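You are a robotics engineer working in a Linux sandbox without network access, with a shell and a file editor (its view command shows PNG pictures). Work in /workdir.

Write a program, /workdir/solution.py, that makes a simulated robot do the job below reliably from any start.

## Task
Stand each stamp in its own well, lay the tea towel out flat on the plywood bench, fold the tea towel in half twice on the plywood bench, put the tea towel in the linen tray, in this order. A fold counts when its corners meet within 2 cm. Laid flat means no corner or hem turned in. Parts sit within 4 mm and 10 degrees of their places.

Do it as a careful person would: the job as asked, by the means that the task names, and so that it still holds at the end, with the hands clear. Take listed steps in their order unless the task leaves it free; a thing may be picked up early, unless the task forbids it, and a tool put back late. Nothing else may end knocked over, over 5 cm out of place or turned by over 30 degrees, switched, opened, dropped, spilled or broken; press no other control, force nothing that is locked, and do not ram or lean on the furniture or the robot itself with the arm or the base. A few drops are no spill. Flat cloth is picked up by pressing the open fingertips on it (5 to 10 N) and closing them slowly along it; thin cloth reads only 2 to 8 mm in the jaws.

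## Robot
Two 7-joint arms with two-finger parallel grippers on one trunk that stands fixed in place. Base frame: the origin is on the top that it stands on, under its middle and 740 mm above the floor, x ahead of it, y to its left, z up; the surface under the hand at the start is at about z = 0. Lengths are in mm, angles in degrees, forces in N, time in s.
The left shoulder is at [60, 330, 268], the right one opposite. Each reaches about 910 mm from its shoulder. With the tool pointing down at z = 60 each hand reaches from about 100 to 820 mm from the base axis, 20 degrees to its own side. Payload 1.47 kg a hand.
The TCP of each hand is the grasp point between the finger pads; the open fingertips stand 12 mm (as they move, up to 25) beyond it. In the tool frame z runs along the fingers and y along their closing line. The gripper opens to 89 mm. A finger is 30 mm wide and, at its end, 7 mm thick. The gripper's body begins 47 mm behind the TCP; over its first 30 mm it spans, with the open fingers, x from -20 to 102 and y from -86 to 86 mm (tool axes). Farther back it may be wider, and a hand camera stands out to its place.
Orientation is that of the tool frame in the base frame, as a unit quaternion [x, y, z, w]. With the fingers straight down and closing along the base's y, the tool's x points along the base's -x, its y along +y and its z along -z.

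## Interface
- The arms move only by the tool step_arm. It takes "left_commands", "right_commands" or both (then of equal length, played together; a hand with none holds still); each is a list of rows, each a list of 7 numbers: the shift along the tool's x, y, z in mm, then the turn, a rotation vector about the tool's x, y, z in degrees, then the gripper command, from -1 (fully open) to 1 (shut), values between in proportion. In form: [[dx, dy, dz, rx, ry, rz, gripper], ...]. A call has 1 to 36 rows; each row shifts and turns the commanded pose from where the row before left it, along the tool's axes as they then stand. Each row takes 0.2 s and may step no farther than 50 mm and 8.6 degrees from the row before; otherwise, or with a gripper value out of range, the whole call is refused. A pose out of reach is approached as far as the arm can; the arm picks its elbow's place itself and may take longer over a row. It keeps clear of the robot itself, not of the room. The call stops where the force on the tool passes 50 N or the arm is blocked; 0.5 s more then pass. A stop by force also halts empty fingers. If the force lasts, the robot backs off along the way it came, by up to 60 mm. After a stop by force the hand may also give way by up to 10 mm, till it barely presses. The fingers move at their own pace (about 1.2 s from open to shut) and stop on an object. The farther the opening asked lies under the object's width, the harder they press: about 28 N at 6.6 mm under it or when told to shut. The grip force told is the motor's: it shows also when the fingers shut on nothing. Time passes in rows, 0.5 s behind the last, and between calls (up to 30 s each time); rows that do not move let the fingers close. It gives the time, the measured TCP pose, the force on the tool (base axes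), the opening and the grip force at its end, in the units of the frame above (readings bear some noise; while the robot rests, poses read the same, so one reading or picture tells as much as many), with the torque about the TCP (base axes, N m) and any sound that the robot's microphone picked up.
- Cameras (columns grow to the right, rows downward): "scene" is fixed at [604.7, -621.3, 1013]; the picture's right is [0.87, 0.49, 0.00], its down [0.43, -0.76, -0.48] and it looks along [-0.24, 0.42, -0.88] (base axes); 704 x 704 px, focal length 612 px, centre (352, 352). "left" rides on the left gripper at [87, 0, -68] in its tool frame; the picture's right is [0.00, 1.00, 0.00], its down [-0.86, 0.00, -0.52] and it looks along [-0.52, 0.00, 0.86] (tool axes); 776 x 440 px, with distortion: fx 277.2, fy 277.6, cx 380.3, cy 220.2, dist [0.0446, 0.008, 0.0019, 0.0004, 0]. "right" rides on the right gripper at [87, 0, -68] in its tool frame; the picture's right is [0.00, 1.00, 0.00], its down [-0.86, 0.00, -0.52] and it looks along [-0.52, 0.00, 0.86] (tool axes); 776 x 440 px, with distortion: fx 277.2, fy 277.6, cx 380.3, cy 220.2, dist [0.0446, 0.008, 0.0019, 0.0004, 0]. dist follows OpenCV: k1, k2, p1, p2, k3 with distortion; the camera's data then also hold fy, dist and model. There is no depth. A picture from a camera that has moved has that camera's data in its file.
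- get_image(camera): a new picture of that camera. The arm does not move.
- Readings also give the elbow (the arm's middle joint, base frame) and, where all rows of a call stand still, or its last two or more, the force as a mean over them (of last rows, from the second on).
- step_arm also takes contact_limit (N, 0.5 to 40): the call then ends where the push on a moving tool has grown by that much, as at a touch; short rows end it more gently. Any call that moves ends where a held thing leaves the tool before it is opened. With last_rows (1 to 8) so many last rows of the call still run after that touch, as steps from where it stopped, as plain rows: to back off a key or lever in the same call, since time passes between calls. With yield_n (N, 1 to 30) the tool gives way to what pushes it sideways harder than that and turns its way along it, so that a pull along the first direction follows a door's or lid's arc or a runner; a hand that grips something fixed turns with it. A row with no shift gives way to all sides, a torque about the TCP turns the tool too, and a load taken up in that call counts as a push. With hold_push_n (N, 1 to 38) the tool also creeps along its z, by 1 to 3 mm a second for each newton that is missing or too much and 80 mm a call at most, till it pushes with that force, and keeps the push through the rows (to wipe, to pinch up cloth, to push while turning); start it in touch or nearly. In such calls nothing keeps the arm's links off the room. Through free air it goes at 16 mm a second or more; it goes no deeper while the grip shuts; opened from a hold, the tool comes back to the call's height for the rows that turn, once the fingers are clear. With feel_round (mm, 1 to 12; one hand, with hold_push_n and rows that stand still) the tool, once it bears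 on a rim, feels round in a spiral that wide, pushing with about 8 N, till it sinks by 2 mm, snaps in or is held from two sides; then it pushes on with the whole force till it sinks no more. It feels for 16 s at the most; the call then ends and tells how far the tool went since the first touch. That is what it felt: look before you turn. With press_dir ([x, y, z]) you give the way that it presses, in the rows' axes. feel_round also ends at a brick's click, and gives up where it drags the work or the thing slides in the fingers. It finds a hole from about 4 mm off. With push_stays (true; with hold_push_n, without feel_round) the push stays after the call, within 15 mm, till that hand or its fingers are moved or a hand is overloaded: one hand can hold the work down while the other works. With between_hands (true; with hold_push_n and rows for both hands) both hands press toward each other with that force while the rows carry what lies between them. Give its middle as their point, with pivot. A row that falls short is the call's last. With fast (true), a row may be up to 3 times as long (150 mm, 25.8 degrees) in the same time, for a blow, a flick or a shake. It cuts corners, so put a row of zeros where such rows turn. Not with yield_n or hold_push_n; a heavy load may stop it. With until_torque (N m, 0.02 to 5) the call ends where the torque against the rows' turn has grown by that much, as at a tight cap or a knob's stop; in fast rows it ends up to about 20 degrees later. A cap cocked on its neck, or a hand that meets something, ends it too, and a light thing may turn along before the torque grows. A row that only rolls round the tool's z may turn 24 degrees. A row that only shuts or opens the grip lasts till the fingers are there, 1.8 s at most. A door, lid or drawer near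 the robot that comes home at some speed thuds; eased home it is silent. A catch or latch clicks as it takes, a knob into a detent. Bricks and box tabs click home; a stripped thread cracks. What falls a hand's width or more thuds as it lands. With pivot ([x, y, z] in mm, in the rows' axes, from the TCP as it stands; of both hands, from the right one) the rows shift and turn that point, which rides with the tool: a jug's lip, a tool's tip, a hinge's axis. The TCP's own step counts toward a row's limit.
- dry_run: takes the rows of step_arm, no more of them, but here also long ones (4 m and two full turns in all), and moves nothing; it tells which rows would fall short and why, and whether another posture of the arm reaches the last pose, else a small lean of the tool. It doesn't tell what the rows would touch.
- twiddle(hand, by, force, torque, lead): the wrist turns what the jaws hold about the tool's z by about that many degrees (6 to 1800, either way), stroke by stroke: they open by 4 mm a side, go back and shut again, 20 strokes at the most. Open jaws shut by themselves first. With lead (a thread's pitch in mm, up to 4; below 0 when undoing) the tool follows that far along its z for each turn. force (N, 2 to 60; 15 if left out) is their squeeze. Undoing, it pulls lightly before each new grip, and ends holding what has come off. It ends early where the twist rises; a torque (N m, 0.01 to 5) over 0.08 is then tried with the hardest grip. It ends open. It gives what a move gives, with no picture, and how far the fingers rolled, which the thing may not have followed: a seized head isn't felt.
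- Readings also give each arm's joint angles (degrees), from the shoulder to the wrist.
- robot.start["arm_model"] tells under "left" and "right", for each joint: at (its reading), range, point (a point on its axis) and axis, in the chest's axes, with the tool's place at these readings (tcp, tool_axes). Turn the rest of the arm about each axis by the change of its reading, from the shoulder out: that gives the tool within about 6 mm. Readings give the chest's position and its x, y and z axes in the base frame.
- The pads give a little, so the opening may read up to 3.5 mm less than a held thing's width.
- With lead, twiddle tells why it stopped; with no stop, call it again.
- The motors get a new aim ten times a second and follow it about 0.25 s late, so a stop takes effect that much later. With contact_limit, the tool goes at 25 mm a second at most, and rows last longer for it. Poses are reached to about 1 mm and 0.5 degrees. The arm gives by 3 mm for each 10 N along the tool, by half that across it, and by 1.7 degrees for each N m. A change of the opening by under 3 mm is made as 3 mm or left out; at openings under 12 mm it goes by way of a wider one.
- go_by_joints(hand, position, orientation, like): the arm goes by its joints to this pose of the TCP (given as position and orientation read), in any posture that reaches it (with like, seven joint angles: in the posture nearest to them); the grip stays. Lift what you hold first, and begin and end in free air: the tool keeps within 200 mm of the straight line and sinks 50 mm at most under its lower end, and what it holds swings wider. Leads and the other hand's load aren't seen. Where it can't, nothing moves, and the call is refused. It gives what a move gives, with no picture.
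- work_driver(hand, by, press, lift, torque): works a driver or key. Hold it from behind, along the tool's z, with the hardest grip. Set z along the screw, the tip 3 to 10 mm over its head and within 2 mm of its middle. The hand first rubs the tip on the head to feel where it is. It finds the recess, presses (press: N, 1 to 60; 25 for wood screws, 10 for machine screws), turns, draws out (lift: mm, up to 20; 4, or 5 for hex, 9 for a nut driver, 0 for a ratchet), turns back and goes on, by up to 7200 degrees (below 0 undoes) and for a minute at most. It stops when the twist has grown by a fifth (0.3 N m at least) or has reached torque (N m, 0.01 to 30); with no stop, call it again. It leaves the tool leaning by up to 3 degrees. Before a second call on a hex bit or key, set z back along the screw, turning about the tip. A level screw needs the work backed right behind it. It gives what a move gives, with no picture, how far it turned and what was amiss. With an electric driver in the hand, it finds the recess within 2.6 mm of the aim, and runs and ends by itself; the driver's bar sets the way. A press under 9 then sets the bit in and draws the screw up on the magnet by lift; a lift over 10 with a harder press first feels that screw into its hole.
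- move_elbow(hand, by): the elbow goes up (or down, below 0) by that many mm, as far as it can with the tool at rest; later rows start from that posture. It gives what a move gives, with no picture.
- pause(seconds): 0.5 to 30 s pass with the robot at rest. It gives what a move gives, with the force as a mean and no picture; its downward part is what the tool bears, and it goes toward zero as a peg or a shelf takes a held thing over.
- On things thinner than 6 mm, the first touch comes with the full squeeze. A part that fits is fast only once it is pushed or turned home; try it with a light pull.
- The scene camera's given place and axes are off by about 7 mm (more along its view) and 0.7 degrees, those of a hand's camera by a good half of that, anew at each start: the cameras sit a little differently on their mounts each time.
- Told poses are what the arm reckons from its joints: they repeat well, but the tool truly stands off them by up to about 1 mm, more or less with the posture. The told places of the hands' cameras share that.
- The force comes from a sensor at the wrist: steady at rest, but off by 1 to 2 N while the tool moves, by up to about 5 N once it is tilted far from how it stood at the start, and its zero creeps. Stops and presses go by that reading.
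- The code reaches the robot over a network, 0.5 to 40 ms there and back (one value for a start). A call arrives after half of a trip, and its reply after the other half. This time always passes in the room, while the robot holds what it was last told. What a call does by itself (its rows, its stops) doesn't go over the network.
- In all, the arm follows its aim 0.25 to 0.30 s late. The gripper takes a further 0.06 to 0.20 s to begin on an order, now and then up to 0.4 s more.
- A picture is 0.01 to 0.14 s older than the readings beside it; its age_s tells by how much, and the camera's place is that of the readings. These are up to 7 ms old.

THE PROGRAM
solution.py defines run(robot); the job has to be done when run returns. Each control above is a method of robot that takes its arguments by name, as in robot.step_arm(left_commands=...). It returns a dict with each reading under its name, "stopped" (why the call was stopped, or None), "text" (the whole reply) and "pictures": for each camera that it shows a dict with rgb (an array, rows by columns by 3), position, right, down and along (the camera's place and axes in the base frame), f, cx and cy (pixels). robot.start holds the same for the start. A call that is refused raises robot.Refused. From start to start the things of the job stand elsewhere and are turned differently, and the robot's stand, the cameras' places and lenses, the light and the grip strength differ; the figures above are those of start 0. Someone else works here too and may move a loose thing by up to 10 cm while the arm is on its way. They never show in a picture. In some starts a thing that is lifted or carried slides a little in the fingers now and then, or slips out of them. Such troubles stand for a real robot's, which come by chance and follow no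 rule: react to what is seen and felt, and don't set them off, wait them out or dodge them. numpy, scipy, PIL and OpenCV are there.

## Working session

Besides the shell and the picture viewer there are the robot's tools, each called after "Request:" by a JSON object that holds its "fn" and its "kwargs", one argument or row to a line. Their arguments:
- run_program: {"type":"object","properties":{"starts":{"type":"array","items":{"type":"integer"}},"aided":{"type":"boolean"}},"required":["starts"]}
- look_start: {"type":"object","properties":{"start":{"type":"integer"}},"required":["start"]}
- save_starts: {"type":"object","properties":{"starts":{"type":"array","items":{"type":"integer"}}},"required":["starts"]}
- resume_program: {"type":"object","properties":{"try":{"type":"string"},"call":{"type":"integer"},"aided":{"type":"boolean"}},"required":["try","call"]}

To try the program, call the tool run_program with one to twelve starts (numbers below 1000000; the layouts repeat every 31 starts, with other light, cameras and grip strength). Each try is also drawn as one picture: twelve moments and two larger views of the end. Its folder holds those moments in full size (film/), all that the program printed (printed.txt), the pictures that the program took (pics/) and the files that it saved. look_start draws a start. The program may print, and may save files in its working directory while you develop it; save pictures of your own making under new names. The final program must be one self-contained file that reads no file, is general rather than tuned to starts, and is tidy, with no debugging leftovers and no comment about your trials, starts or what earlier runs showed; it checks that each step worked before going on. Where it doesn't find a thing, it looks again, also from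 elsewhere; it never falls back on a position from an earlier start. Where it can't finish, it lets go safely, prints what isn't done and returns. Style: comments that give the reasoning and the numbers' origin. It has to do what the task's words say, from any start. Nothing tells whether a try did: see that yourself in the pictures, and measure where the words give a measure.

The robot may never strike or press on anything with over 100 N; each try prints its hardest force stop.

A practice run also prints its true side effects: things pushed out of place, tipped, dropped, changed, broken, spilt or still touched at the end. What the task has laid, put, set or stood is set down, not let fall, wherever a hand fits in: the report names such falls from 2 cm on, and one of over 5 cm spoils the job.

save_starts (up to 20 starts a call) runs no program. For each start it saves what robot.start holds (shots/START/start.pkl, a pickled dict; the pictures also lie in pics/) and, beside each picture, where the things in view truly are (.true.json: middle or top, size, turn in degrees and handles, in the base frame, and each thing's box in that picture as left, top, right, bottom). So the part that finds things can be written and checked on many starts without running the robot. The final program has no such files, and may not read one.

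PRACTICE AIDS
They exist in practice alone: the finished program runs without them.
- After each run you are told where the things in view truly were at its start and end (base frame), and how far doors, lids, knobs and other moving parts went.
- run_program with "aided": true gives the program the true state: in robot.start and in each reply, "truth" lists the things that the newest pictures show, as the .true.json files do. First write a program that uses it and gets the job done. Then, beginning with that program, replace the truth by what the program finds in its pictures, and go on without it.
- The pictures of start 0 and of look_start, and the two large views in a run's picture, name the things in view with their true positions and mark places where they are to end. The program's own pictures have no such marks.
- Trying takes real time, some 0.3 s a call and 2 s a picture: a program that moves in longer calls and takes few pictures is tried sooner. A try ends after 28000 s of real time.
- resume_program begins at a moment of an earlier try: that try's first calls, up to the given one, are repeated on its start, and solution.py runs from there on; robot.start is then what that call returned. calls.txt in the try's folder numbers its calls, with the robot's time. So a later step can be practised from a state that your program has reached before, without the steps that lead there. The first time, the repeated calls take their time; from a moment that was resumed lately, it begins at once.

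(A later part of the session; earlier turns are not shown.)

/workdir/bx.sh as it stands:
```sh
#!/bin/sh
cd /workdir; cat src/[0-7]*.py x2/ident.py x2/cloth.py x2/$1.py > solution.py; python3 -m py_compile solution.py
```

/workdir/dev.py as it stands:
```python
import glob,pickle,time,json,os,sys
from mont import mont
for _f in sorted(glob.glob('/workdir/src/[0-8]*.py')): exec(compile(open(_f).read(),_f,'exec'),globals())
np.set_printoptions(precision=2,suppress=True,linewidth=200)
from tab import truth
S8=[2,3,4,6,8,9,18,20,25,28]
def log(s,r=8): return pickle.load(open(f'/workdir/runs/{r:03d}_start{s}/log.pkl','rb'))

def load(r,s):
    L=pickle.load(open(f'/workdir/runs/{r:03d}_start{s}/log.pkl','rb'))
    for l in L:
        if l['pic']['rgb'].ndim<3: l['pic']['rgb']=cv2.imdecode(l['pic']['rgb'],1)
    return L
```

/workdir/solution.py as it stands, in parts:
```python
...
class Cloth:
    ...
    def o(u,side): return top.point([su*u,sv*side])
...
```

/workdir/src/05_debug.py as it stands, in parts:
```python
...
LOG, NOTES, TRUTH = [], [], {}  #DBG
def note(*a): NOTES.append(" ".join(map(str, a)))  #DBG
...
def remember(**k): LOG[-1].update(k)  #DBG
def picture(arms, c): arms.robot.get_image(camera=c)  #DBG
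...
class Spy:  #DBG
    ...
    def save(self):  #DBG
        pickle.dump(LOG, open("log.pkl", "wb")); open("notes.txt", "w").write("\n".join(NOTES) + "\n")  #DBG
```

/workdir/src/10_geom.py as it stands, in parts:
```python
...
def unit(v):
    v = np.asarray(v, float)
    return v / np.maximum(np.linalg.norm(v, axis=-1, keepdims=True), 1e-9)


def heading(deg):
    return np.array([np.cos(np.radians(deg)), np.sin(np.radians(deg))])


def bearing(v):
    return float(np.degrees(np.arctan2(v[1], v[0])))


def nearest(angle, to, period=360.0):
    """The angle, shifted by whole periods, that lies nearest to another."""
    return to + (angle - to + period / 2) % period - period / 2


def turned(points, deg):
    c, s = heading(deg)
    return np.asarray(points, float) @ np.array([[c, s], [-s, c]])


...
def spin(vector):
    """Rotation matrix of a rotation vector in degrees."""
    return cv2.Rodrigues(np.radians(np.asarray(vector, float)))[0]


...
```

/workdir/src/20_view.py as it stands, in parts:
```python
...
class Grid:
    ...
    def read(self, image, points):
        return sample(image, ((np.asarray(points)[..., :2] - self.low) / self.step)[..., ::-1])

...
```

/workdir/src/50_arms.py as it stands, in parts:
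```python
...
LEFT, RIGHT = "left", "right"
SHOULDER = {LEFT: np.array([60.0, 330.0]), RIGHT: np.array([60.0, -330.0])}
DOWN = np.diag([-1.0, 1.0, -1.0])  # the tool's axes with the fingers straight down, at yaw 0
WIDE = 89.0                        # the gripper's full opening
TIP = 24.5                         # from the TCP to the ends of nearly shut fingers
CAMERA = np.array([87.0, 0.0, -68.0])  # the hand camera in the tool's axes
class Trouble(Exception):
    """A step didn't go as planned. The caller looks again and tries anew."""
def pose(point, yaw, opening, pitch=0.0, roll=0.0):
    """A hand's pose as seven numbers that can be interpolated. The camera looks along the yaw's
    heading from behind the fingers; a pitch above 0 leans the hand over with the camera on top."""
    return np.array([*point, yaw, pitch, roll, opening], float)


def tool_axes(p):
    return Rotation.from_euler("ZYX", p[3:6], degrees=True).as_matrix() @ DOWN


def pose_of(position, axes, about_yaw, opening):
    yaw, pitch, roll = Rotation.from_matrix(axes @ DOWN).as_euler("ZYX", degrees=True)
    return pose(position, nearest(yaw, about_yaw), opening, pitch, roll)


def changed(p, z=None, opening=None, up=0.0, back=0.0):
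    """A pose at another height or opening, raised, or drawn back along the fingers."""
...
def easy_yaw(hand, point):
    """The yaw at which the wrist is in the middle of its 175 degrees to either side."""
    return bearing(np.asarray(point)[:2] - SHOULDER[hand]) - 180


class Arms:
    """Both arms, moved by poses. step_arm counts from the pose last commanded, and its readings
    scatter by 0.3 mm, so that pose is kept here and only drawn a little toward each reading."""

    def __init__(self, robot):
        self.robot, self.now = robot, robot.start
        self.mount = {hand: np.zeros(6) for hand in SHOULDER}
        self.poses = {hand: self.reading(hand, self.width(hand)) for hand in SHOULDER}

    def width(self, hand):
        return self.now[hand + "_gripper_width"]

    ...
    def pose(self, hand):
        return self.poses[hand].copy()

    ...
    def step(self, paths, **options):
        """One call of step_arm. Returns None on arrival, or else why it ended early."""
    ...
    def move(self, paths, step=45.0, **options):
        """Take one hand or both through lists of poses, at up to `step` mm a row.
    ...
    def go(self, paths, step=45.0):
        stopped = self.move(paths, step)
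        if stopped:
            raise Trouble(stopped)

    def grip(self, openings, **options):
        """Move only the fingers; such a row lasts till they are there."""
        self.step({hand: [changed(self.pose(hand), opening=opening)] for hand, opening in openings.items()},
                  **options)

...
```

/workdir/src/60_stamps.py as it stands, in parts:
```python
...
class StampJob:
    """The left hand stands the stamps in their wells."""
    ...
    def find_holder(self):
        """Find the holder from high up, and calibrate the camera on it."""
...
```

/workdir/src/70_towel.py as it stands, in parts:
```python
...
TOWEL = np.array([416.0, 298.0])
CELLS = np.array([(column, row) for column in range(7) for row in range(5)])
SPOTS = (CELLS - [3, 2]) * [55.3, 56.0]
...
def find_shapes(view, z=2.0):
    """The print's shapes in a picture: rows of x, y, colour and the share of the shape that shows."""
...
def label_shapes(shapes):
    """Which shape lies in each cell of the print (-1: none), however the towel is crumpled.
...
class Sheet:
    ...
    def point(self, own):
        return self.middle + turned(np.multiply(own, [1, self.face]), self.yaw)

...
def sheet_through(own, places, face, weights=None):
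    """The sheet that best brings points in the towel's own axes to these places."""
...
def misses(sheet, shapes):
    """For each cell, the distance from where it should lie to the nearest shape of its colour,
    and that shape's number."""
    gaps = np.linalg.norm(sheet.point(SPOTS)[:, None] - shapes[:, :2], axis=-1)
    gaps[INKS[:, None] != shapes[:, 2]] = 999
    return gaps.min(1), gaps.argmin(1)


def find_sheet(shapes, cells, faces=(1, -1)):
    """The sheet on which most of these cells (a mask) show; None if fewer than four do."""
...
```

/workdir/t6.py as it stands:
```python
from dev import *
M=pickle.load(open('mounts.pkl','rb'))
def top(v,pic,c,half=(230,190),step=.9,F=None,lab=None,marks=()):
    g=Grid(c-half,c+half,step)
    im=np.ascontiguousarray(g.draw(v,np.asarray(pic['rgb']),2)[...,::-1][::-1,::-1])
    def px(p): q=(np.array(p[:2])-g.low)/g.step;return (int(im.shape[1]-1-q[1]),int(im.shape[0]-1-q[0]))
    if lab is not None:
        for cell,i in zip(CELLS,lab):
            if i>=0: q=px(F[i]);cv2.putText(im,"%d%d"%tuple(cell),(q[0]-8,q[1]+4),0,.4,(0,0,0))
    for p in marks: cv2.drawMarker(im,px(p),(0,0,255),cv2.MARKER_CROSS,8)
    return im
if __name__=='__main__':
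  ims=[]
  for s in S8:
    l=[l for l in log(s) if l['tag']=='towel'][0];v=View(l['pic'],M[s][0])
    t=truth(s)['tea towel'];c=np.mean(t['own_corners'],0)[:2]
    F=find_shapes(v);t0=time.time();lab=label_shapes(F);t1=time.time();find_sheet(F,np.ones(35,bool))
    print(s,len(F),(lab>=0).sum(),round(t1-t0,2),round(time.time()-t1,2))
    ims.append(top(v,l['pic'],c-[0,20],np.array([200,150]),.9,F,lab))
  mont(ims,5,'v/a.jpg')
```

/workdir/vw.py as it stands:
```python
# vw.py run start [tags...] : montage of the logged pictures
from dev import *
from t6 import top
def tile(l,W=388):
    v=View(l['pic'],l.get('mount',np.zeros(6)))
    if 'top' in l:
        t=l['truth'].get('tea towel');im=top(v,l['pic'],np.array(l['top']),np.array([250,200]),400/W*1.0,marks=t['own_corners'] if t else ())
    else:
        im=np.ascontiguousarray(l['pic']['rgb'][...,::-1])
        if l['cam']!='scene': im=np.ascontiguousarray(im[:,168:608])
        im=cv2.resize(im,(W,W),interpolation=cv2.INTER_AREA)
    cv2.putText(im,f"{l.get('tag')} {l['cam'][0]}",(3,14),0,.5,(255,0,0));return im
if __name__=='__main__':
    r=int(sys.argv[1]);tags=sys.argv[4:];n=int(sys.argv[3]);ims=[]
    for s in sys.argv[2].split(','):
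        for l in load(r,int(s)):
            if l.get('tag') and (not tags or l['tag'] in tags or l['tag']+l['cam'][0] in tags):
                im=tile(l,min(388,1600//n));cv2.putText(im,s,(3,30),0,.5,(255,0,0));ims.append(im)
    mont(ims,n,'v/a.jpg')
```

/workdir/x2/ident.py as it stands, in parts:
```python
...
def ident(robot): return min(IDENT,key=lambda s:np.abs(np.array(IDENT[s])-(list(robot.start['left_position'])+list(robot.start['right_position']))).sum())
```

View /workdir/v/a.jpg

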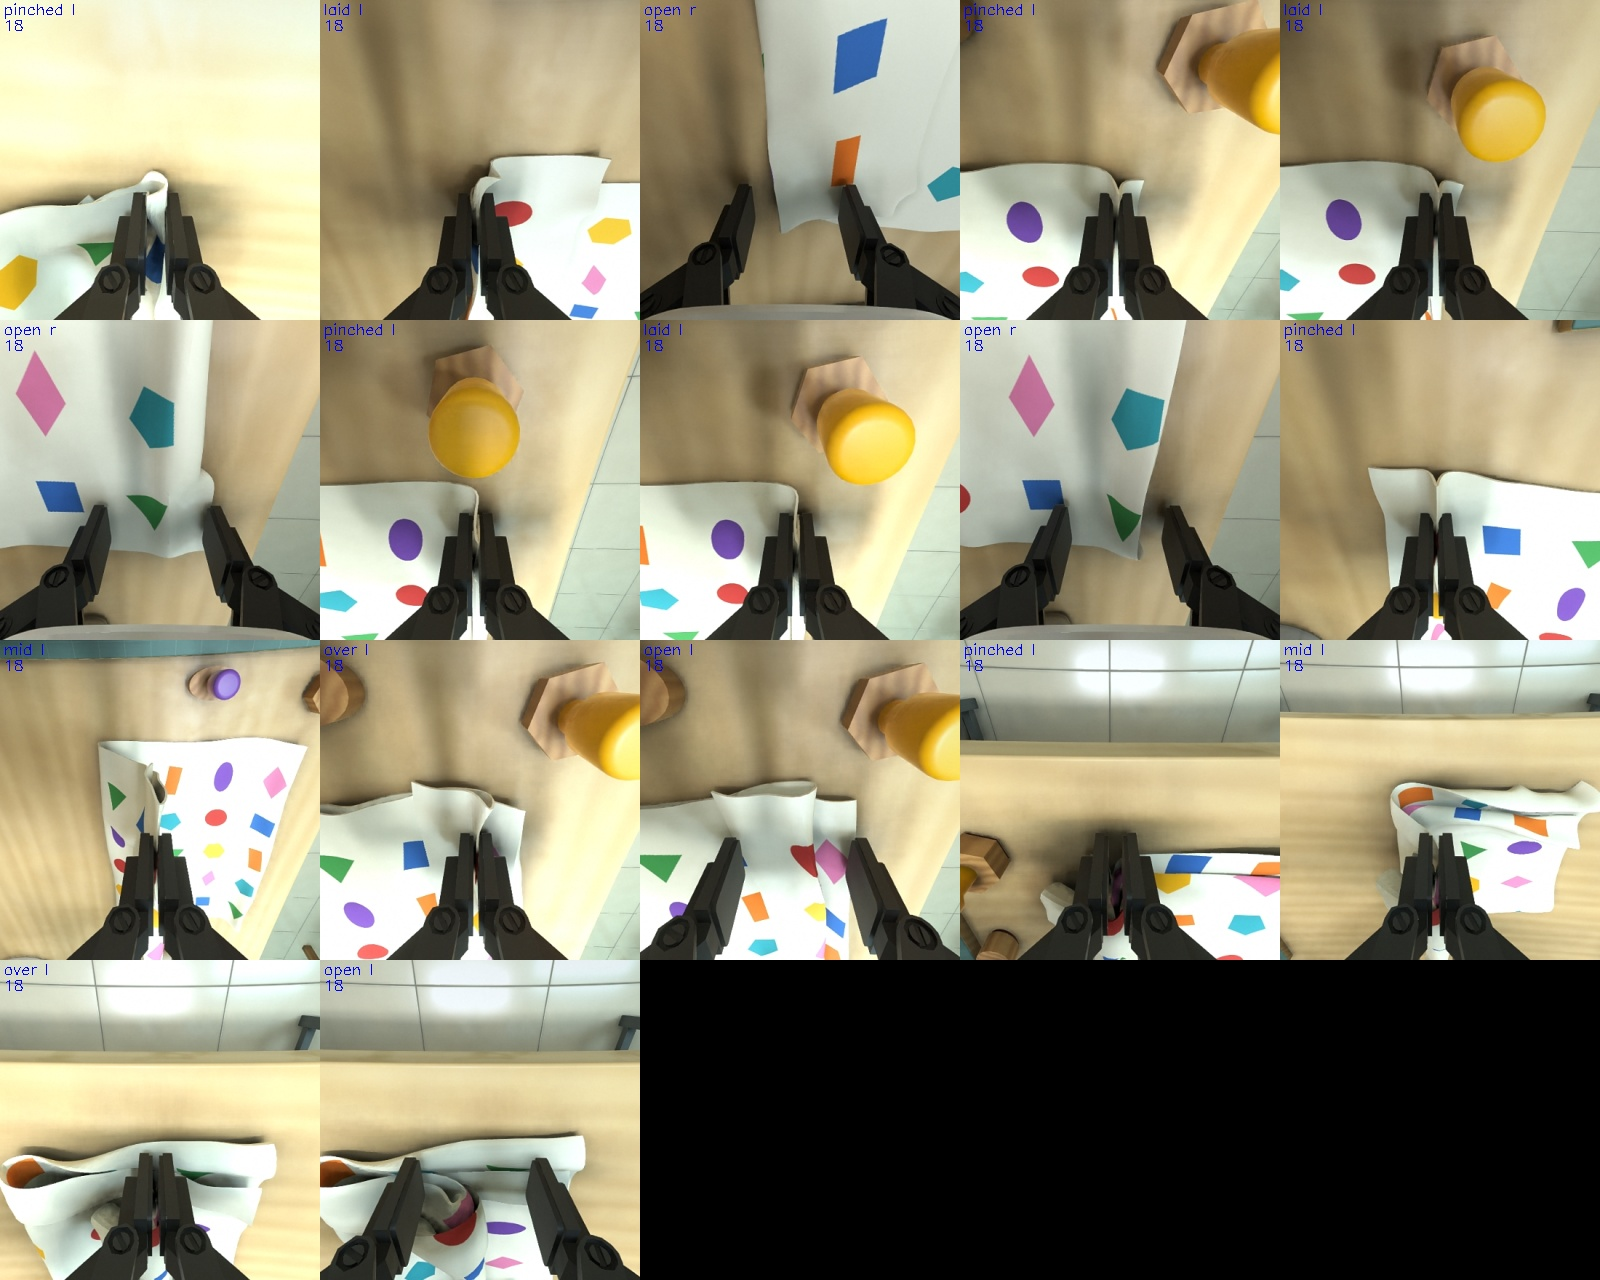

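```bash
cd /workdir && cat >> src/50_arms.py <<'E'
E
python3 - <<'E'
s=open('/workdir/src/50_arms.py').read()
s=s.replace('''class Arms:''','''def tip_pose(hand, tip, yaw, opening, lean=(0.0, 0.0), level=False):
    """The pose with the fingertips at a point. The hand's top leans by `lean` (degrees toward x and y),
    and by as much more as keeps the wrist from 245 to 635 mm from the shoulder; upper arm and forearm
    make 649 mm. With `level` it only leans so that both fingertips stay equally high."""
    toward = heading(yaw) if level else unit(tip[:2] - SHOULDER[hand])
    for more in sorted(range(-36, 37), key=abs):
        axes = spin(np.cross([0, 0, 1], [*lean + more * toward, 0])) @ tool_axes(pose([0, 0, 0], yaw, 0))
        wrist = tip - (TIP + WRIST) * axes[:, 2] - [*SHOULDER[hand], SHOULDER_HEIGHT]
        if np.linalg.norm(wrist) > 245 and np.hypot(np.hypot(*wrist[:2]) - WRIST_OFFSET, wrist[2]) < 635:
            break
    return pose_of(tip - TIP * axes[:, 2] + [0, 0, 15 * abs(axes[2, 0])], axes, yaw, opening)


class Arms:''')
s=s.replace('''DOWN = np.diag''','''SHOULDER_HEIGHT = 268.0
WRIST, WRIST_OFFSET = 247.0, 76.0  # the wrist's bend lies that far behind the TCP and beside the tool's axis
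DOWN = np.diag''')
open('/workdir/src/50_arms.py','w').write(s)
E
cat > x2/cloth.py <<'E'

SIDE={LEFT:1,RIGHT:-1}
HOME={LEFT:pose([380,280,300],-180,WIDE),RIGHT:pose([340,-430,400],-180,WIDE)}
def tw(tag):
    t=TRUTH.get('tea towel');note('  TRUTH',tag,t and (t['lies_open'],t['top_z'],np.int32(t['own_corners']).tolist()));remember(tag=tag)
    return t
def V3(p,z): return np.array([p[0],p[1],z],float)
class Cloth:
    def __init__(s,arms,sj):
        s.arms,s.sj=arms,sj;s.b=sj.board[0];s.yc=min(s.b[1]-125-149-12,0);s.far=s.b[0]+183
    def snap(s,tag,*cams):
        for c in cams: picture(s.arms,c);t=tw(tag)
    def look(s,tag,at=None,h=350):
        a=s.arms;at=np.array([s.far-208,s.yc] if at is None else at)
        aim=pose([0,0,h],-90,WIDE,16);aim[:2]=at+[0,20]-(tool_axes(aim)@CAMERA)[:2]
        a.go({LEFT:[HOME[LEFT]],RIGHT:[HOME[RIGHT]]})
        a.go({LEFT:[aim]})
        v=a.look(LEFT);t=tw(tag);remember(mount=a.mount[LEFT],top=at);s.F=find_shapes(v);s.lab=label_shapes(s.F)
        if t:
            c=np.array(t['own_corners'])[:,:2];D=lambda i,j:int(np.linalg.norm(c[i]-c[j]))
            print(tag,t['lies_open'],int(t['top_z']),[D(0,1),D(3,2),D(0,3),D(1,2)],end=' | ')
        return v
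    def at(s,c,r):
        i=s.lab[c*5+r];return None if i<0 else s.F[i,:2]
    def pinch(s,G,f=7):
        a=s.arms
        if RIGHT in G: a.go({LEFT:[HOME[LEFT]]})
        for h in sorted(G,key=lambda h:G[h][0]): a.go({h:[changed(G[h],up=110),changed(G[h],up=25)]})
        a.move({h:[changed(g,up=2)] for h,g in G.items()},6.0,contact_limit=6)
        a.step({h:[a.pose(h)]*3 for h in G},hold_push_n=f)
        a.grip({h:0.0 for h in G},hold_push_n=f)
        s.snap('pinched',list(G)[0])
        if not all(a.width(h)>.8 for h in G): raise Trouble('empty %s'%[a.width(h) for h in G])
    def release(s,hands,w):
        a=s.arms
        a.grip({h:w for h in hands})
        s.snap('open',hands[0])
        a.go({h:[changed(a.pose(h),back=35),changed(a.pose(h),back=35,up=90)] for h in hands},20.0)
    def plan(s,pts,w,end,along=90,twist=0,apart=0):
        opts=[];d=np.linalg.norm(pts[0]-pts[1])
        for l,r in (pts,pts[::-1]):
            P={LEFT:l,RIGHT:r};b=bearing(l-r);turn=nearest(along-b,0)
            for cl in (1,-1):
                for cr in (1,-1):
                    cost=abs(turn)/60+max(abs(turn)-125,0)+99*((cl<0)+(cr<0)>(0 if d<215 else 1));Y={}
                    for h,out in((LEFT,cl),(RIGHT,cr)):
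                        e0=easy_yaw(h,P[h]);e1=easy_yaw(h,end+SIDE[h]*d/2*heading(along))
                        y=nearest(b+180*(SIDE[h]*out>0)+SIDE[h]*twist,(e0+e1-turn)/2);Y[h]=y
                        wr=max(abs(y-e0),abs(y+turn-e1));cost+=max(wr-155,0)+wr/200+abs(tip_pose(h,V3(P[h],0),y,w,level=True)[4])/8
                    opts.append((cost,P,Y,turn))
        return min(opts,key=lambda o:o[0])[1:]
    def carry(s,P,Y,turn,w,hang,end,H,stretch=0,lean=0,zend=6,apart=0,clear=10,wait=3):
        a=s.arms;u=P[LEFT]-P[RIGHT];d=np.linalg.norm(u);m=(P[LEFT]+P[RIGHT])/2;way=unit(end-hang)
        s.pinch({h:tip_pose(h,V3(P[h],0),Y[h],w,SIDE[h]*apart*unit(u),True) for h in P})
        def both(c,z,f,d,l=0):
            e=heading(bearing(u)+turn*f)
            return {h:tip_pose(h,V3(c+SIDE[h]*d/2*e,z),Y[h]+turn*f,0,-l*way+SIDE[h]*apart*e) for h in P}
        def run(L,step=30.0,**k): return a.move({h:[p[h] for p in L] for h in P},step,**k)
        top=H+clear
        e=run([both(m,40,0,d),both(m+(hang-m)*.1,top*.35,.3,d),both(m+(hang-m)*.3,top*.7,.65,d),both(m+(hang-m)*.6,top*.92,.9,d),both(hang,top,1,d)])
        if e: raise Trouble(e)
        if stretch:
            run([both(hang,top,1,stretch)],5.0,contact_limit=3)
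            tips=[a.pose(h)[:3]+TIP*tool_axes(a.pose(h))[:,2] for h in P];d=np.linalg.norm(tips[0]-tips[1])-6
        e=run([both(hang,top,1,d)]*wait+[both(hang+way*20,top-5,1,d),both(hang+way*70,top-40,1,d),both(end-way*12,zend+14,1,d,lean),both(end,zend,1,d,lean)],20.0)
        if e: raise Trouble(e)
        s.snap('laid',list(P)[0])
        s.release(list(P),min(w+10,45))
    def corner(s,c,r,inset):
        cells=(np.abs(CELLS[:,0]-c)<=1)&(np.abs(CELLS[:,1]-r)<=1)&(s.lab>=0)
        cells&=s.F[s.lab,3]>.7
        if cells.sum()<3: raise Trouble('corner %d%d not seen'%(c,r))
        own,pl=SPOTS[cells],s.F[s.lab[cells],:2]
        sh=min((sheet_through(own,pl,f) for f in(1,-1)),key=lambda t:np.abs(t.point(own)-pl).sum())
        return sh.point(np.sign([c-3,r-2])*(TOWEL/2-inset))
    def unpleat(s):
        a=s.arms;p=s.at(6,4);u=unit(s.at(6,2)-p);p=p-u*15;left=turned(unit(s.at(1,0)-s.at(2,0)),180)
        y=nearest(bearing(left)+90,-200,180)
        s.pinch({LEFT:tip_pose(LEFT,V3(p,0),y,45,level=True)})
        a.go({LEFT:[tip_pose(LEFT,V3(p+left*k,z),y,0) for k,z in((0,30),(40,80),(110,70),(140,12))]},20.0)
        s.release([LEFT],45)
    def first(s):
        s.look('S',[400,-80])
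        if s.at(1,4) is None or s.at(2,4) is None: s.unpleat();s.look('U',[400,-80])
        if s.at(1,4) is None: raise Trouble('14 hidden')
        p=s.at(1,4);q=s.at(1,0);u=unit(q-p);end=np.array([s.far-375,s.yc])
        P,Y,turn=s.plan([p-u*15,q+u*15],45,end)
        s.carry(P,Y,turn,45,np.array([s.far-15,s.yc]),end,320,280);s.look('C1')
    def clean(s,a_,lean,twist=0,zend=6):
        col=0 if np.nanmean([s.F[i,0] for i in s.lab[:10] if i>=0])>np.nanmean([s.F[i,0] for i in s.lab[25:] if i>=0]) else 6
        w=a_+10;ins=np.array([a_-w/2,16]) if not twist else np.array([1,1])*(a_-w/2)*.707
        end=np.array([s.far-a_,s.yc]);P,Y,turn=s.plan([s.corner(col,r,ins) for r in(0,4)],w,end,twist=twist)
        H=416-a_;s.carry(P,Y,turn,w,np.array([max(end[0]-H-40,85),s.yc]),end,H,0,lean,zend);s.look('C2')
    def folds(s,w=40,clear=10,drag=40):
        a=s.arms;sh=find_sheet(s.F,np.ones(35,bool));g=misses(sh,s.F)[0];note('flat',np.sort(g)[-5:],sh.middle,sh.yaw,sh.face)
        end=np.array([310.,s.yc]);P,Y,turn=s.plan([sh.point([0,v]) for v in(-133,133)],w,end)
        H=208-w/2;s.carry(P,Y,turn,w,end+[H+drag,0],end,H,clear=clear);s.look('F1')
        su=np.sign(heading(sh.yaw)[0])*-1
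        top=find_sheet(s.F,np.ones(35,bool));cells=misses(top,s.F)[0]<12;su=np.sign(SPOTS[cells,0].mean())
        end=np.array([405.,s.yc-110]);pts=[top.point([su*u,0]) for u in(20,190)]
        P,Y,turn=s.plan(pts,w,end,0)
        H=149-w/2;s.carry(P,Y,turn,w,end+[0,H+drag],end,H,apart=8,clear=clear);s.look('F2')
    def transfer(s,w=40):
        a=s.arms;top=find_sheet(s.F,np.ones(35,bool));c=np.array(TRUTH['tea towel']['own_corners'])[:,:2].mean(0)
        p=c+[-208+25,-75];t=TRUTH['linen tray'];tr=np.array((t.get('top') or t['centre'])[:2]);ty=nearest(t['yaw']+90,0,180)
        y=-90;s.pinch({RIGHT:tip_pose(RIGHT,V3(p,0),y,w,level=True)})
        e=heading(ty);R=lambda q,z,yy:tip_pose(RIGHT,V3(q,z),yy,0)
        a.go({RIGHT:[R(p,40,y),R(p+[100,0],170,y),R(p+[150,0],240,y),R(tr+e*110,240,ty-90),R(tr+e*110,195,ty-90)]},25.0);s.snap('hang','scene')
        a.go({RIGHT:[R(tr+e*60,160,ty-90),R(tr-e*60,40,ty-90),R(tr-e*(104-25-w/2),14,ty-90)]},15.0)
        s.release([RIGHT],w+5);s.look('T',[400,-250])
def run(robot):
    robot=Spy(robot)
    try:
        a=Arms(robot);a.go({h:[HOME[h]] for h in HOME})
        sj=StampJob(a);sj.find_holder();c=Cloth(a,sj)
        try: job(c,ident(robot))
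        except Trouble as t: print('TROUBLE',t);c.snap('trouble','scene',LEFT)
    finally: robot.save()
E
cat > x2/e1.py <<'E'

VAR={18:[(22,0),(22,35),(15,35)],6:[(22,35),(30,35),(22,0,0,15)],9:[(15,0),(15,35),(28,35,45)],2:[(28,0,45),(22,35)],25:[(22,35)]}
def job(c,s):
    c.first()
    for v in VAR[s]:
        try: c.clean(*v)
        except Trouble as t:
            if 'empty' not in str(t): raise
            print(t,end=' ');c.release([LEFT,RIGHT],40);c.look('C2')
    c.folds(clear=-15 if s==6 else 10);c.transfer()
E
./bx.sh e1
```

```text
(no output)
```

Request:
{"fn": "run_program", "kwargs": {
  "starts": [18,6,9,2,25],
  "aided": true
}}

```text
start 18: the program ran to its end; ended at 271 s after 118 calls; force stops 0; side effects: none; picture: runs/012_start18/film.png
truly, at the start (base frame, mm): round stamp middle [497.0, 478.0, 35.0], turned -24.0 degrees; square stamp middle [417.0, 257.0, 35.0], turned -81.0 degrees; triangle stamp middle [476.0, 385.0, 35.0], turned 90.0 degrees; hexagon stamp middle [497.0, 199.0, 26.0], turned 132.0 degrees; oblong stamp middle [406.0, 374.0, 35.0], turned 170.0 degrees; oval stamp middle [397.0, 210.0, 26.0], turned 91.0 degrees; diamond stamp middle [476.0, 287.0, 35.0], turned -119.0 degrees; pentagon stamp middle [409.0, 447.0, 35.0], turned 90.0 degrees; tea towel middle [305.0, -7.0, 13.0], its own corners [[455.0, -4.0, 1.0], [418.0, 79.0, 29.0], [155.0, 42.0, 1.0], [188.0, -67.0, 1.0]], 40% lying open; plywood bench top [136.0, 10.0, 0.0], turned 90.0 degrees; linen tray top [315.0, -377.0, 4.0], turned 101.0 degrees; stamp holder middle [286.0, 355.0, 18.0], turned 90.0 degrees; stamp board middle [356.0, 355.0, 5.0], turned 90.0 degrees
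truly, at the end (base frame, mm): round stamp middle [497.0, 478.0, 35.0], turned -24.0 degrees; square stamp middle [417.0, 257.0, 35.0], turned -81.0 degrees; triangle stamp middle [476.0, 385.0, 35.0], turned 90.0 degrees; hexagon stamp middle [497.0, 199.0, 26.0], turned 132.0 degrees; oblong stamp middle [406.0, 374.0, 35.0], turned 170.0 degrees; oval stamp middle [397.0, 210.0, 26.0], turned 91.0 degrees; diamond stamp middle [476.0, 287.0, 35.0], turned -119.0 degrees; pentagon stamp middle [409.0, 447.0, 35.0], turned 90.0 degrees; tea towel middle [360.0, -384.0, 22.0], its own corners [[407.0, -274.0, 5.0], [431.0, -299.0, 5.0], [496.0, -424.0, 4.0], [481.0, -393.0, 11.0]], 30% lying open; plywood bench top [136.0, 10.0, 0.0], turned 90.0 degrees; linen tray top [315.0, -377.0, 4.0], turned 101.0 degrees; linen tray middle [315.0, -377.0, 13.0], turned 101.0 degrees
S 0.4 55 [90, 113, 274, 265] | C1 0.79 16 [235, 241, 302, 311] | empty [0.0, 1.6] C2 0.77 17 [234, 231, 301, 305] | empty [0.0, 0.0] C2 0.78 18 [238, 240, 302, 304] | empty [0.0, 1.6] C2 0.78 18 [238, 238, 302, 304] | F1 0.51 19 [48, 38, 313, 310] | F2 0.29 26 [52, 35, 97, 17] | TROUBLE the left arm fell short

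start 6: the program ran to its end; ended at 76 s after 31 calls; force stops 0; side effects: none; picture: runs/012_start6/film.png
truly, at the start (base frame, mm): round stamp middle [436.0, 328.0, 35.0], turned 8.0 degrees; square stamp middle [508.0, 74.0, 12.0], turned 13.0 degrees; triangle stamp middle [494.0, 277.0, 35.0], turned 169.0 degrees; hexagon stamp middle [449.0, 109.0, 29.0], turned 165.0 degrees; oblong stamp middle [378.0, 320.0, 35.0], turned 169.0 degrees; oval stamp middle [443.0, 171.0, 35.0], turned -57.0 degrees; diamond stamp middle [425.0, 234.0, 35.0], turned 69.0 degrees; pentagon stamp middle [382.0, 426.0, 11.0], turned -1.0 degrees; tea towel middle [262.0, -96.0, 11.0], its own corners [[412.0, -77.0, 1.0], [362.0, 6.0, 26.0], [111.0, -61.0, 1.0], [152.0, -169.0, 1.0]], 41% lying open; plywood bench top [136.0, -90.0, 0.0], turned 90.0 degrees; stamp board middle [356.0, 255.0, 5.0], turned 90.0 degrees; stamp holder middle [286.0, 255.0, 18.0], turned 90.0 degrees; linen tray middle [335.0, -369.0, 13.0], turned 84.0 degrees
truly, at the end (base frame, mm): round stamp middle [436.0, 328.0, 35.0], turned 8.0 degrees; square stamp middle [508.0, 74.0, 12.0], turned 13.0 degrees; triangle stamp middle [494.0, 277.0, 35.0], turned 169.0 degrees; hexagon stamp middle [449.0, 109.0, 29.0], turned 165.0 degrees; oblong stamp middle [378.0, 320.0, 35.0], turned 169.0 degrees; oval stamp middle [443.0, 171.0, 35.0], turned -57.0 degrees; diamond stamp middle [425.0, 234.0, 35.0], turned 69.0 degrees; pentagon stamp middle [382.0, 426.0, 11.0], turned -1.0 degrees; tea towel middle [276.0, -32.0, 4.0], its own corners [[225.0, -192.0, 11.0], [458.0, -170.0, 1.0], [473.0, 112.0, 29.0], [164.0, 91.0, 9.0]], 74% lying open; plywood bench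 top [136.0, -90.0, 0.0], turned 90.0 degrees; linen tray top [335.0, -369.0, 4.0], turned 84.0 degrees; stamp holder middle [286.0, 255.0, 18.0], turned 90.0 degrees; stamp board middle [356.0, 255.0, 5.0], turned 90.0 degrees; linen tray middle [335.0, -369.0, 13.0], turned 84.0 degrees
S 0.41 54 [96, 115, 275, 259] | TROUBLE stopped in row 3 (left hand): the arm was blocked (upper arm on something outside); the commanded pose is now the measured one

start 9: the program ran to its end; ended at 122 s after 53 calls; force stops 0; side effects: printed towel is still touched; picture: runs/012_start9/film.png
truly, at the start (base frame, mm): round stamp middle [590.0, 367.0, 35.0], turned 135.0 degrees; square stamp middle [511.0, 225.0, 35.0], turned 90.0 degrees; triangle stamp middle [606.0, 278.0, 35.0], turned -65.0 degrees; hexagon stamp middle [481.0, 173.0, 35.0], turned 80.0 degrees; oblong stamp middle [518.0, 313.0, 35.0], turned -84.0 degrees; oval stamp middle [554.0, 70.0, 11.0], turned 82.0 degrees; diamond stamp middle [551.0, 194.0, 35.0], turned 1.0 degrees; pentagon stamp middle [502.0, 363.0, 35.0], turned 147.0 degrees; tea towel middle [456.0, -91.0, 13.0], its own corners [[609.0, -83.0, 1.0], [565.0, 1.0, 34.0], [303.0, -40.0, 1.0], [340.0, -151.0, 1.0]], 39% lying open; plywood bench top [236.0, -90.0, 0.0], turned 90.0 degrees; linen tray top [469.0, -347.0, 4.0], turned 98.0 degrees; stamp holder middle [386.0, 255.0, 18.0], turned 90.0 degrees; stamp board middle [456.0, 255.0, 5.0], turned 90.0 degrees; linen tray middle [469.0, -347.0, 13.0], turned 98.0 degrees
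truly, at the end (base frame, mm): round stamp middle [590.0, 367.0, 35.0], turned 135.0 degrees; square stamp middle [511.0, 225.0, 35.0], turned 90.0 degrees; triangle stamp middle [606.0, 278.0, 35.0], turned -65.0 degrees; hexagon stamp middle [481.0, 173.0, 35.0], turned 80.0 degrees; oblong stamp middle [518.0, 313.0, 35.0], turned -84.0 degrees; oval stamp middle [556.0, 66.0, 11.0], turned 134.0 degrees; diamond stamp middle [551.0, 194.0, 35.0], turned 1.0 degrees; pentagon stamp middle [502.0, 363.0, 35.0], turned 147.0 degrees; tea towel middle [216.0, -26.0, 198.0], its own corners [[211.0, 149.0, 1.0], [216.0, 116.0, 414.0], [216.0, -187.0, 413.0], [245.0, -152.0, 1.0]], 10% lying open; plywood bench top [236.0, -90.0, 0.0], turned 90.0 degrees; linen tray top [469.0, -347.0, 4.0], turned 98.0 degrees
S 0.39 56 [94, 117, 277, 265] | U 0.61 31 [172, 259, 290, 292] | C1 0.72 29 [281, 220, 302, 309] | TROUBLE stopped in row 24 (right hand): the arm was blocked (upper arm on something outside); the commanded pose is now the measured one

start 2: the program ran to its end; ended at 252 s after 117 calls; force stops 0; side effects: none; picture: runs/012_start2/film.png
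truly, at the start (base frame, mm): round stamp middle [452.0, 418.0, 35.0], turned 136.0 degrees; square stamp middle [492.0, 161.0, 26.0], turned 165.0 degrees; triangle stamp middle [551.0, 374.0, 35.0], turned 43.0 degrees; hexagon stamp middle [541.0, 145.0, 26.0], turned -82.0 degrees; oblong stamp middle [519.0, 451.0, 30.0], turned -179.0 degrees; oval stamp middle [517.0, 235.0, 35.0], turned -99.0 degrees; diamond stamp middle [531.0, 275.0, 35.0], turned 90.0 degrees; pentagon stamp middle [434.0, 342.0, 35.0], turned -168.0 degrees; tea towel middle [335.0, -72.0, 12.0], its own corners [[482.0, -33.0, 2.0], [425.0, 42.0, 38.0], [177.0, -36.0, 1.0], [229.0, -141.0, 1.0]], 40% lying open; linen tray top [420.0, -326.0, 4.0], turned 81.0 degrees; stamp holder middle [336.0, 305.0, 18.0], turned 90.0 degrees; stamp board middle [406.0, 305.0, 5.0], turned 90.0 degrees; linen tray middle [420.0, -326.0, 13.0], turned 81.0 degrees
truly, at the end (base frame, mm): round stamp middle [452.0, 418.0, 35.0], turned 136.0 degrees; square stamp middle [495.0, 167.0, 26.0], turned -180.0 degrees; triangle stamp middle [551.0, 374.0, 35.0], turned 44.0 degrees; hexagon stamp middle [550.0, 144.0, 13.0], turned -81.0 degrees; oblong stamp middle [519.0, 451.0, 30.0], turned -180.0 degrees; oval stamp middle [517.0, 235.0, 35.0], turned -99.0 degrees; diamond stamp middle [531.0, 275.0, 35.0], turned 90.0 degrees; pentagon stamp middle [434.0, 342.0, 35.0], turned -167.0 degrees; tea towel middle [433.0, -330.0, 12.0], its own corners [[559.0, -254.0, 7.0], [559.0, -297.0, 13.0], [526.0, -309.0, 6.0], [509.0, -287.0, 5.0]], 29% lying open; plywood bench top [186.0, -40.0, 0.0], turned 90.0 degrees; linen tray top [420.0, -326.0, 4.0], turned 81.0 degrees; linen tray middle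 [420.0, -326.0, 13.0], turned 81.0 degrees
S 0.4 48 [94, 117, 275, 259] | U 0.63 24 [174, 269, 286, 294] | C1 0.76 23 [227, 247, 308, 300] | empty [1.9, 0.0] C2 0.77 19 [231, 243, 309, 299] | empty [24.3, 0.0] C2 0.77 19 [232, 243, 309, 299] | F1 0.49 21 [59, 40, 289, 310] | F2 0.27 33 [58, 24, 89, 35] | TROUBLE the left arm fell short

start 25: the program ran to its end; ended at 53 s after 26 calls; force stops 0; side effects: none; picture: runs/012_start25/film.png
truly, at the start (base frame, mm): round stamp middle [552.0, 282.0, 35.0], turned 27.0 degrees; square stamp middle [461.0, 175.0, 35.0], turned 90.0 degrees; triangle stamp middle [520.0, 188.0, 35.0], turned 162.0 degrees; hexagon stamp middle [531.0, 115.0, 35.0], turned 90.0 degrees; oblong stamp middle [561.0, 347.0, 26.0], turned 112.0 degrees; oval stamp middle [433.0, 130.0, 35.0], turned 91.0 degrees; diamond stamp middle [482.0, 50.0, 26.0], turned -167.0 degrees; pentagon stamp middle [479.0, 262.0, 35.0], turned -171.0 degrees; tea towel middle [385.0, -206.0, 16.0], its own corners [[531.0, -247.0, 1.0], [514.0, -160.0, 19.0], [242.0, -110.0, 1.0], [264.0, -241.0, 22.0]], 39% lying open; plywood bench top [186.0, -140.0, 0.0], turned 90.0 degrees; linen tray top [397.0, -365.0, 4.0], turned 81.0 degrees; stamp holder middle [336.0, 205.0, 18.0], turned 90.0 degrees; stamp board middle [406.0, 205.0, 5.0], turned 90.0 degrees; linen tray middle [397.0, -365.0, 13.0], turned 81.0 degrees
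truly, at the end (base frame, mm): round stamp middle [552.0, 282.0, 35.0], turned 27.0 degrees; square stamp middle [461.0, 175.0, 35.0], turned 90.0 degrees; triangle stamp middle [520.0, 188.0, 35.0], turned 162.0 degrees; hexagon stamp middle [531.0, 115.0, 35.0], turned 90.0 degrees; oblong stamp middle [561.0, 347.0, 26.0], turned 112.0 degrees; oval stamp middle [433.0, 130.0, 35.0], turned 91.0 degrees; diamond stamp middle [482.0, 50.0, 26.0], turned -167.0 degrees; pentagon stamp middle [479.0, 262.0, 35.0], turned -171.0 degrees; tea towel middle [361.0, -121.0, 7.0], its own corners [[526.0, -239.0, 1.0], [495.0, -27.0, 1.0], [209.0, 36.0, 2.0], [253.0, -244.0, 8.0]], 65% lying open; plywood bench top [186.0, -140.0, 0.0], turned 90.0 degrees; linen tray top [397.0, -365.0, 4.0], turned 81.0 degrees; stamp holder middle [336.0, 205.0, 18.0], turned 90.0 degrees; stamp board middle [406.0, 205.0, 5.0], turned 90.0 degrees; linen tray middle [397.0, -365.0, 13.0], turned 81.0 degrees
S 0.39 49 [88, 132, 267, 276] | TROUBLE stopped in row 2 (left hand): the arm was blocked (forearm on something outside); the commanded pose is now the measured one
```

```bash
cd /workdir; for s in 6 9 25 18; do echo == $s; grep -v "pic\|TRUTH" runs/012_start$s/notes.txt | tail -3 | cut -c1-170; done; for s in 9 18; do grep TRUTH runs/012_start$s/notes.txt | uniq | cut -c9-150; done; python3 vw.py 12 18,2,9,6,25 6 U C1 F1 F2 troubles
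```

```text
== 6
     t 71.7 #26 l[ 162.7   94.4   31.5 -270.    -0.1    0.2   45. ] w44.4 F[0.3 0.2 0.2] r[ 165.5 -153.6   32.9 -269.7    8.5    5.2   45. ] w44.4 F[0.6 0.6 0.1] 
     t 73.9 #28 l[ 162.7   94.5  156.7 -270.    -0.1    0.3   45. ] w44.4 F[-0.1  0.1 -0.1] r[ 168.6 -148.3  157.5 -269.7    8.5    5.2   45. ] w44.4 F[0.5 0.2 0.2] 
     t 75.8 #29 l[ 177.2   95.7  167.8 -263.7   -0.2    0.5   89. ] w54.8 F[ 0.2 -0.1  0. ] r[ 180.5 -168.   175.8 -263.2    7.7    5.    89. ] w55.5 F[0.6 0.2 0.1] stopp
== 9
     t 114.4 #48 l[ 538.5  110.2   26.9 -265.1    0.     0.    25. ] w25.7 F[-1.5  0.4  6.3] r[ 561.4 -162.7   26.6 -265.1    0.1    0.1   25. ] w25.1 F[-1.5 -0.7  8.2] 
     t 116.0 #49 l[ 538.4  109.5   26.4 -265.1    0.2    0.     0. ] w1.6 F[-2.   0.1  8.2] r[ 561.2 -162.7   26.3 -264.9    0.     0.     0. ] w1.9 F[-1.6 -0.5  7.9] 
     t 121.5 #51 l[ 215.2  106.2  425.3 -269.6   -0.1    0.2    0. ] w1.6 F[ 0.1  0.1 -0.1] r[ 217.3 -166.   423.8 -270.4    0.     0.6    0. ] w1.9 F[-0.6 -0.3 -0.6] sto
== 25
     t 50.1 #21 l[ 245.6   48.3   35.5 -168.7    0.    -0.2   45. ] w45.2 F[ 0.  -0.3  0.2] 
     t 52.3 #23 l[ 245.7   48.5  160.1 -168.7    0.    -0.2   45. ] w45.2 F[0. 0. 0.] 
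     t 53.2 #24 l[ 253.1   61.9  168.7 -169.9    0.5   -0.6   89. ] w57.1 F[0.1 0.  0.1] r[ 340.  -430.3  399.8 -179.9    0.    -0.2   89. ] w88.8 F[ 0.2  0.4 -0.3] stopp
== 18
     t 263.8 #114 r[ 266.2 -391.4  163.3  -79.     4.    -7.9   45. ] w44.4 F[-0.1 -0.2 -0.2] 
     t 267.4 #115 l[ 380.   280.2  299.8 -180.1   -0.1   -0.    89. ] w88.8 F[0.  0.1 0.6] r[ 340.2 -430.1  399.9 -180.     0.     0.    89. ] w88.8 F[-0.3 -0.2 -0.2] 
     t 270.7 #116 l[ 394.9 -172.7  337.9 -108.8   12.5   -0.1   89. ] w88.8 F[0.1 0.1 0.4] 
S (0.39, 56.0, [[609, -83, 1], [565, 1, 34], [303, -40, 1], [340, -151, 1]])
pinched (0.43, 43.0, [[609, -83, 1], [563, -8, 27], [295, -33, 1], [340, -151, 1]])
open (0.61, 31.0, [[578, -61, 1], [516, 100, 1], [224, 104, 1], [300, -144, 1]])
U (0.61, 31.0, [[578, -61, 1], [516, 100, 1], [224, 104, 1], [300, -144, 1]])
pinched (0.57, 29.0, [[578, -70, 1], [517, 101, 1], [224, 105, 1], [303, -131, 1]])
laid (0.7, 25.0, [[264, 137, 1], [539, 123, 11], [566, -185, 9], [344, -156, 2]])
open (0.72, 29.0, [[258, 136, 2], [539, 123, 11], [565, -185, 9], [347, -153, 2]])
C1 (0.72, 29.0, [[258, 136, 2], [539, 123, 11], [565, -185, 9], [347, -153, 2]])
pinched (0.71, 29.0, [[265, 137, 1], [537, 120, 15], [563, -183, 15], [354, -152, 2]])
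trouble (0.1, 415.0, [[211, 149, 1], [216, 116, 414], [217, -187, 413], [245, -152, 1]])
trouble (0.1, 415.0, [[211, 149, 1], [216, 116, 414], [216, -187, 413], [245, -152, 1]])
S (0.4, 55.0, [[455, -4, 1], [418, 79, 29], [155, 42, 1], [188, -67, 1]])
pinched (0.38, 53.0, [[462, -26, 1], [424, 63, 18], [155, 42, 1], [189, -61, 0]])
laid (0.76, 29.0, [[231, 167, 11], [469, 151, 1], [488, -160, 2], [240, -140, 2]])
open (0.78, 16.0, [[233, 166, 12], [468, 151, 1], [488, -160, 2], [249, -135, 2]])
C1 (0.79, 16.0, [[233, 166, 12], [468, 151, 1], [488, -160, 2], [248, -136, 2]])
pinched (0.76, 17.0, [[243, 164, 11], [474, 146, 1], [485, -149, 1], [256, -137, 2]])
open (0.75, 25.0, [[243, 164, 11], [468, 150, 1], [461, -156, 1], [256, -137, 2]])
C2 (0.77, 17.0, [[242, 164, 11], [476, 148, 1], [487, -157, 1], [256, -137, 2]])
pinched (0.77, 18.0, [[246, 165, 12], [479, 147, 1], [497, -155, 1], [256, -137, 2]])
open (0.77, 18.0, [[245, 165, 12], [472, 149, 1], [494, -155, 2], [257, -137, 2]])
C2 (0.78, 18.0, [[245, 165, 12], [483, 148, 1], [497, -156, 2], [257, -137, 2]])
pinched (0.77, 17.0, [[250, 166, 12], [486, 146, 1], [502, -155, 1], [260, -136, 2]])
open (0.76, 29.0, [[249, 166, 12], [475, 147, 1], [471, -154, 1], [260, -136, 2]])
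C2 (0.78, 18.0, [[249, 166, 12], [487, 147, 1], [498, -157, 1], [260, -136, 2]])
pinched (0.72, 19.0, [[271, 166, 2], [476, 148, 1], [485, -162, 2], [276, -136, 2]])
laid (0.5, 18.0, [[483, 177, 1], [513, 140, 1], [492, -171, 1], [476, -136, 1]])
open (0.5, 25.0, [[483, 177, 1], [513, 139, 1], [492, -171, 1], [476, -136, 1]])
F1 (0.51, 19.0, [[483, 177, 1], [513, 139, 1], [492, -171, 1], [476, -136, 1]])
pinched (0.47, 19.0, [[485, 163, 1], [518, 120, 1], [497, -154, 1], [485, -123, 1]])
laid (0.27, 29.0, [[474, 63, 1], [510, 24, 1], [506, 8, 1], [517, -25, 11]])
open (0.28, 27.0, [[475, 63, 1], [511, 24, 1], [506, 7, 1], [517, -26, 10]])
F2 (0.29, 26.0, [[475, 63, 1], [511, 25, 1], [506, 8, 1], [518, -25, 10]])
pinched (0.27, 28.0, [[468, 66, 1], [505, 29, 1], [506, 8, 1], [514, -22, 12]])
hang (0.13, 209.0, [[421, -278, 5], [437, -305, 5], [489, -414, 1], [505, -428, 1]])
open (0.3, 56.0, [[407, -274, 5], [431, -299, 5], [496, -424, 3], [481, -393, 11]])
trouble (0.3, 56.0, [[407, -274, 5], [431, -299, 5], [496, -424, 4], [481, -393, 11]])
```

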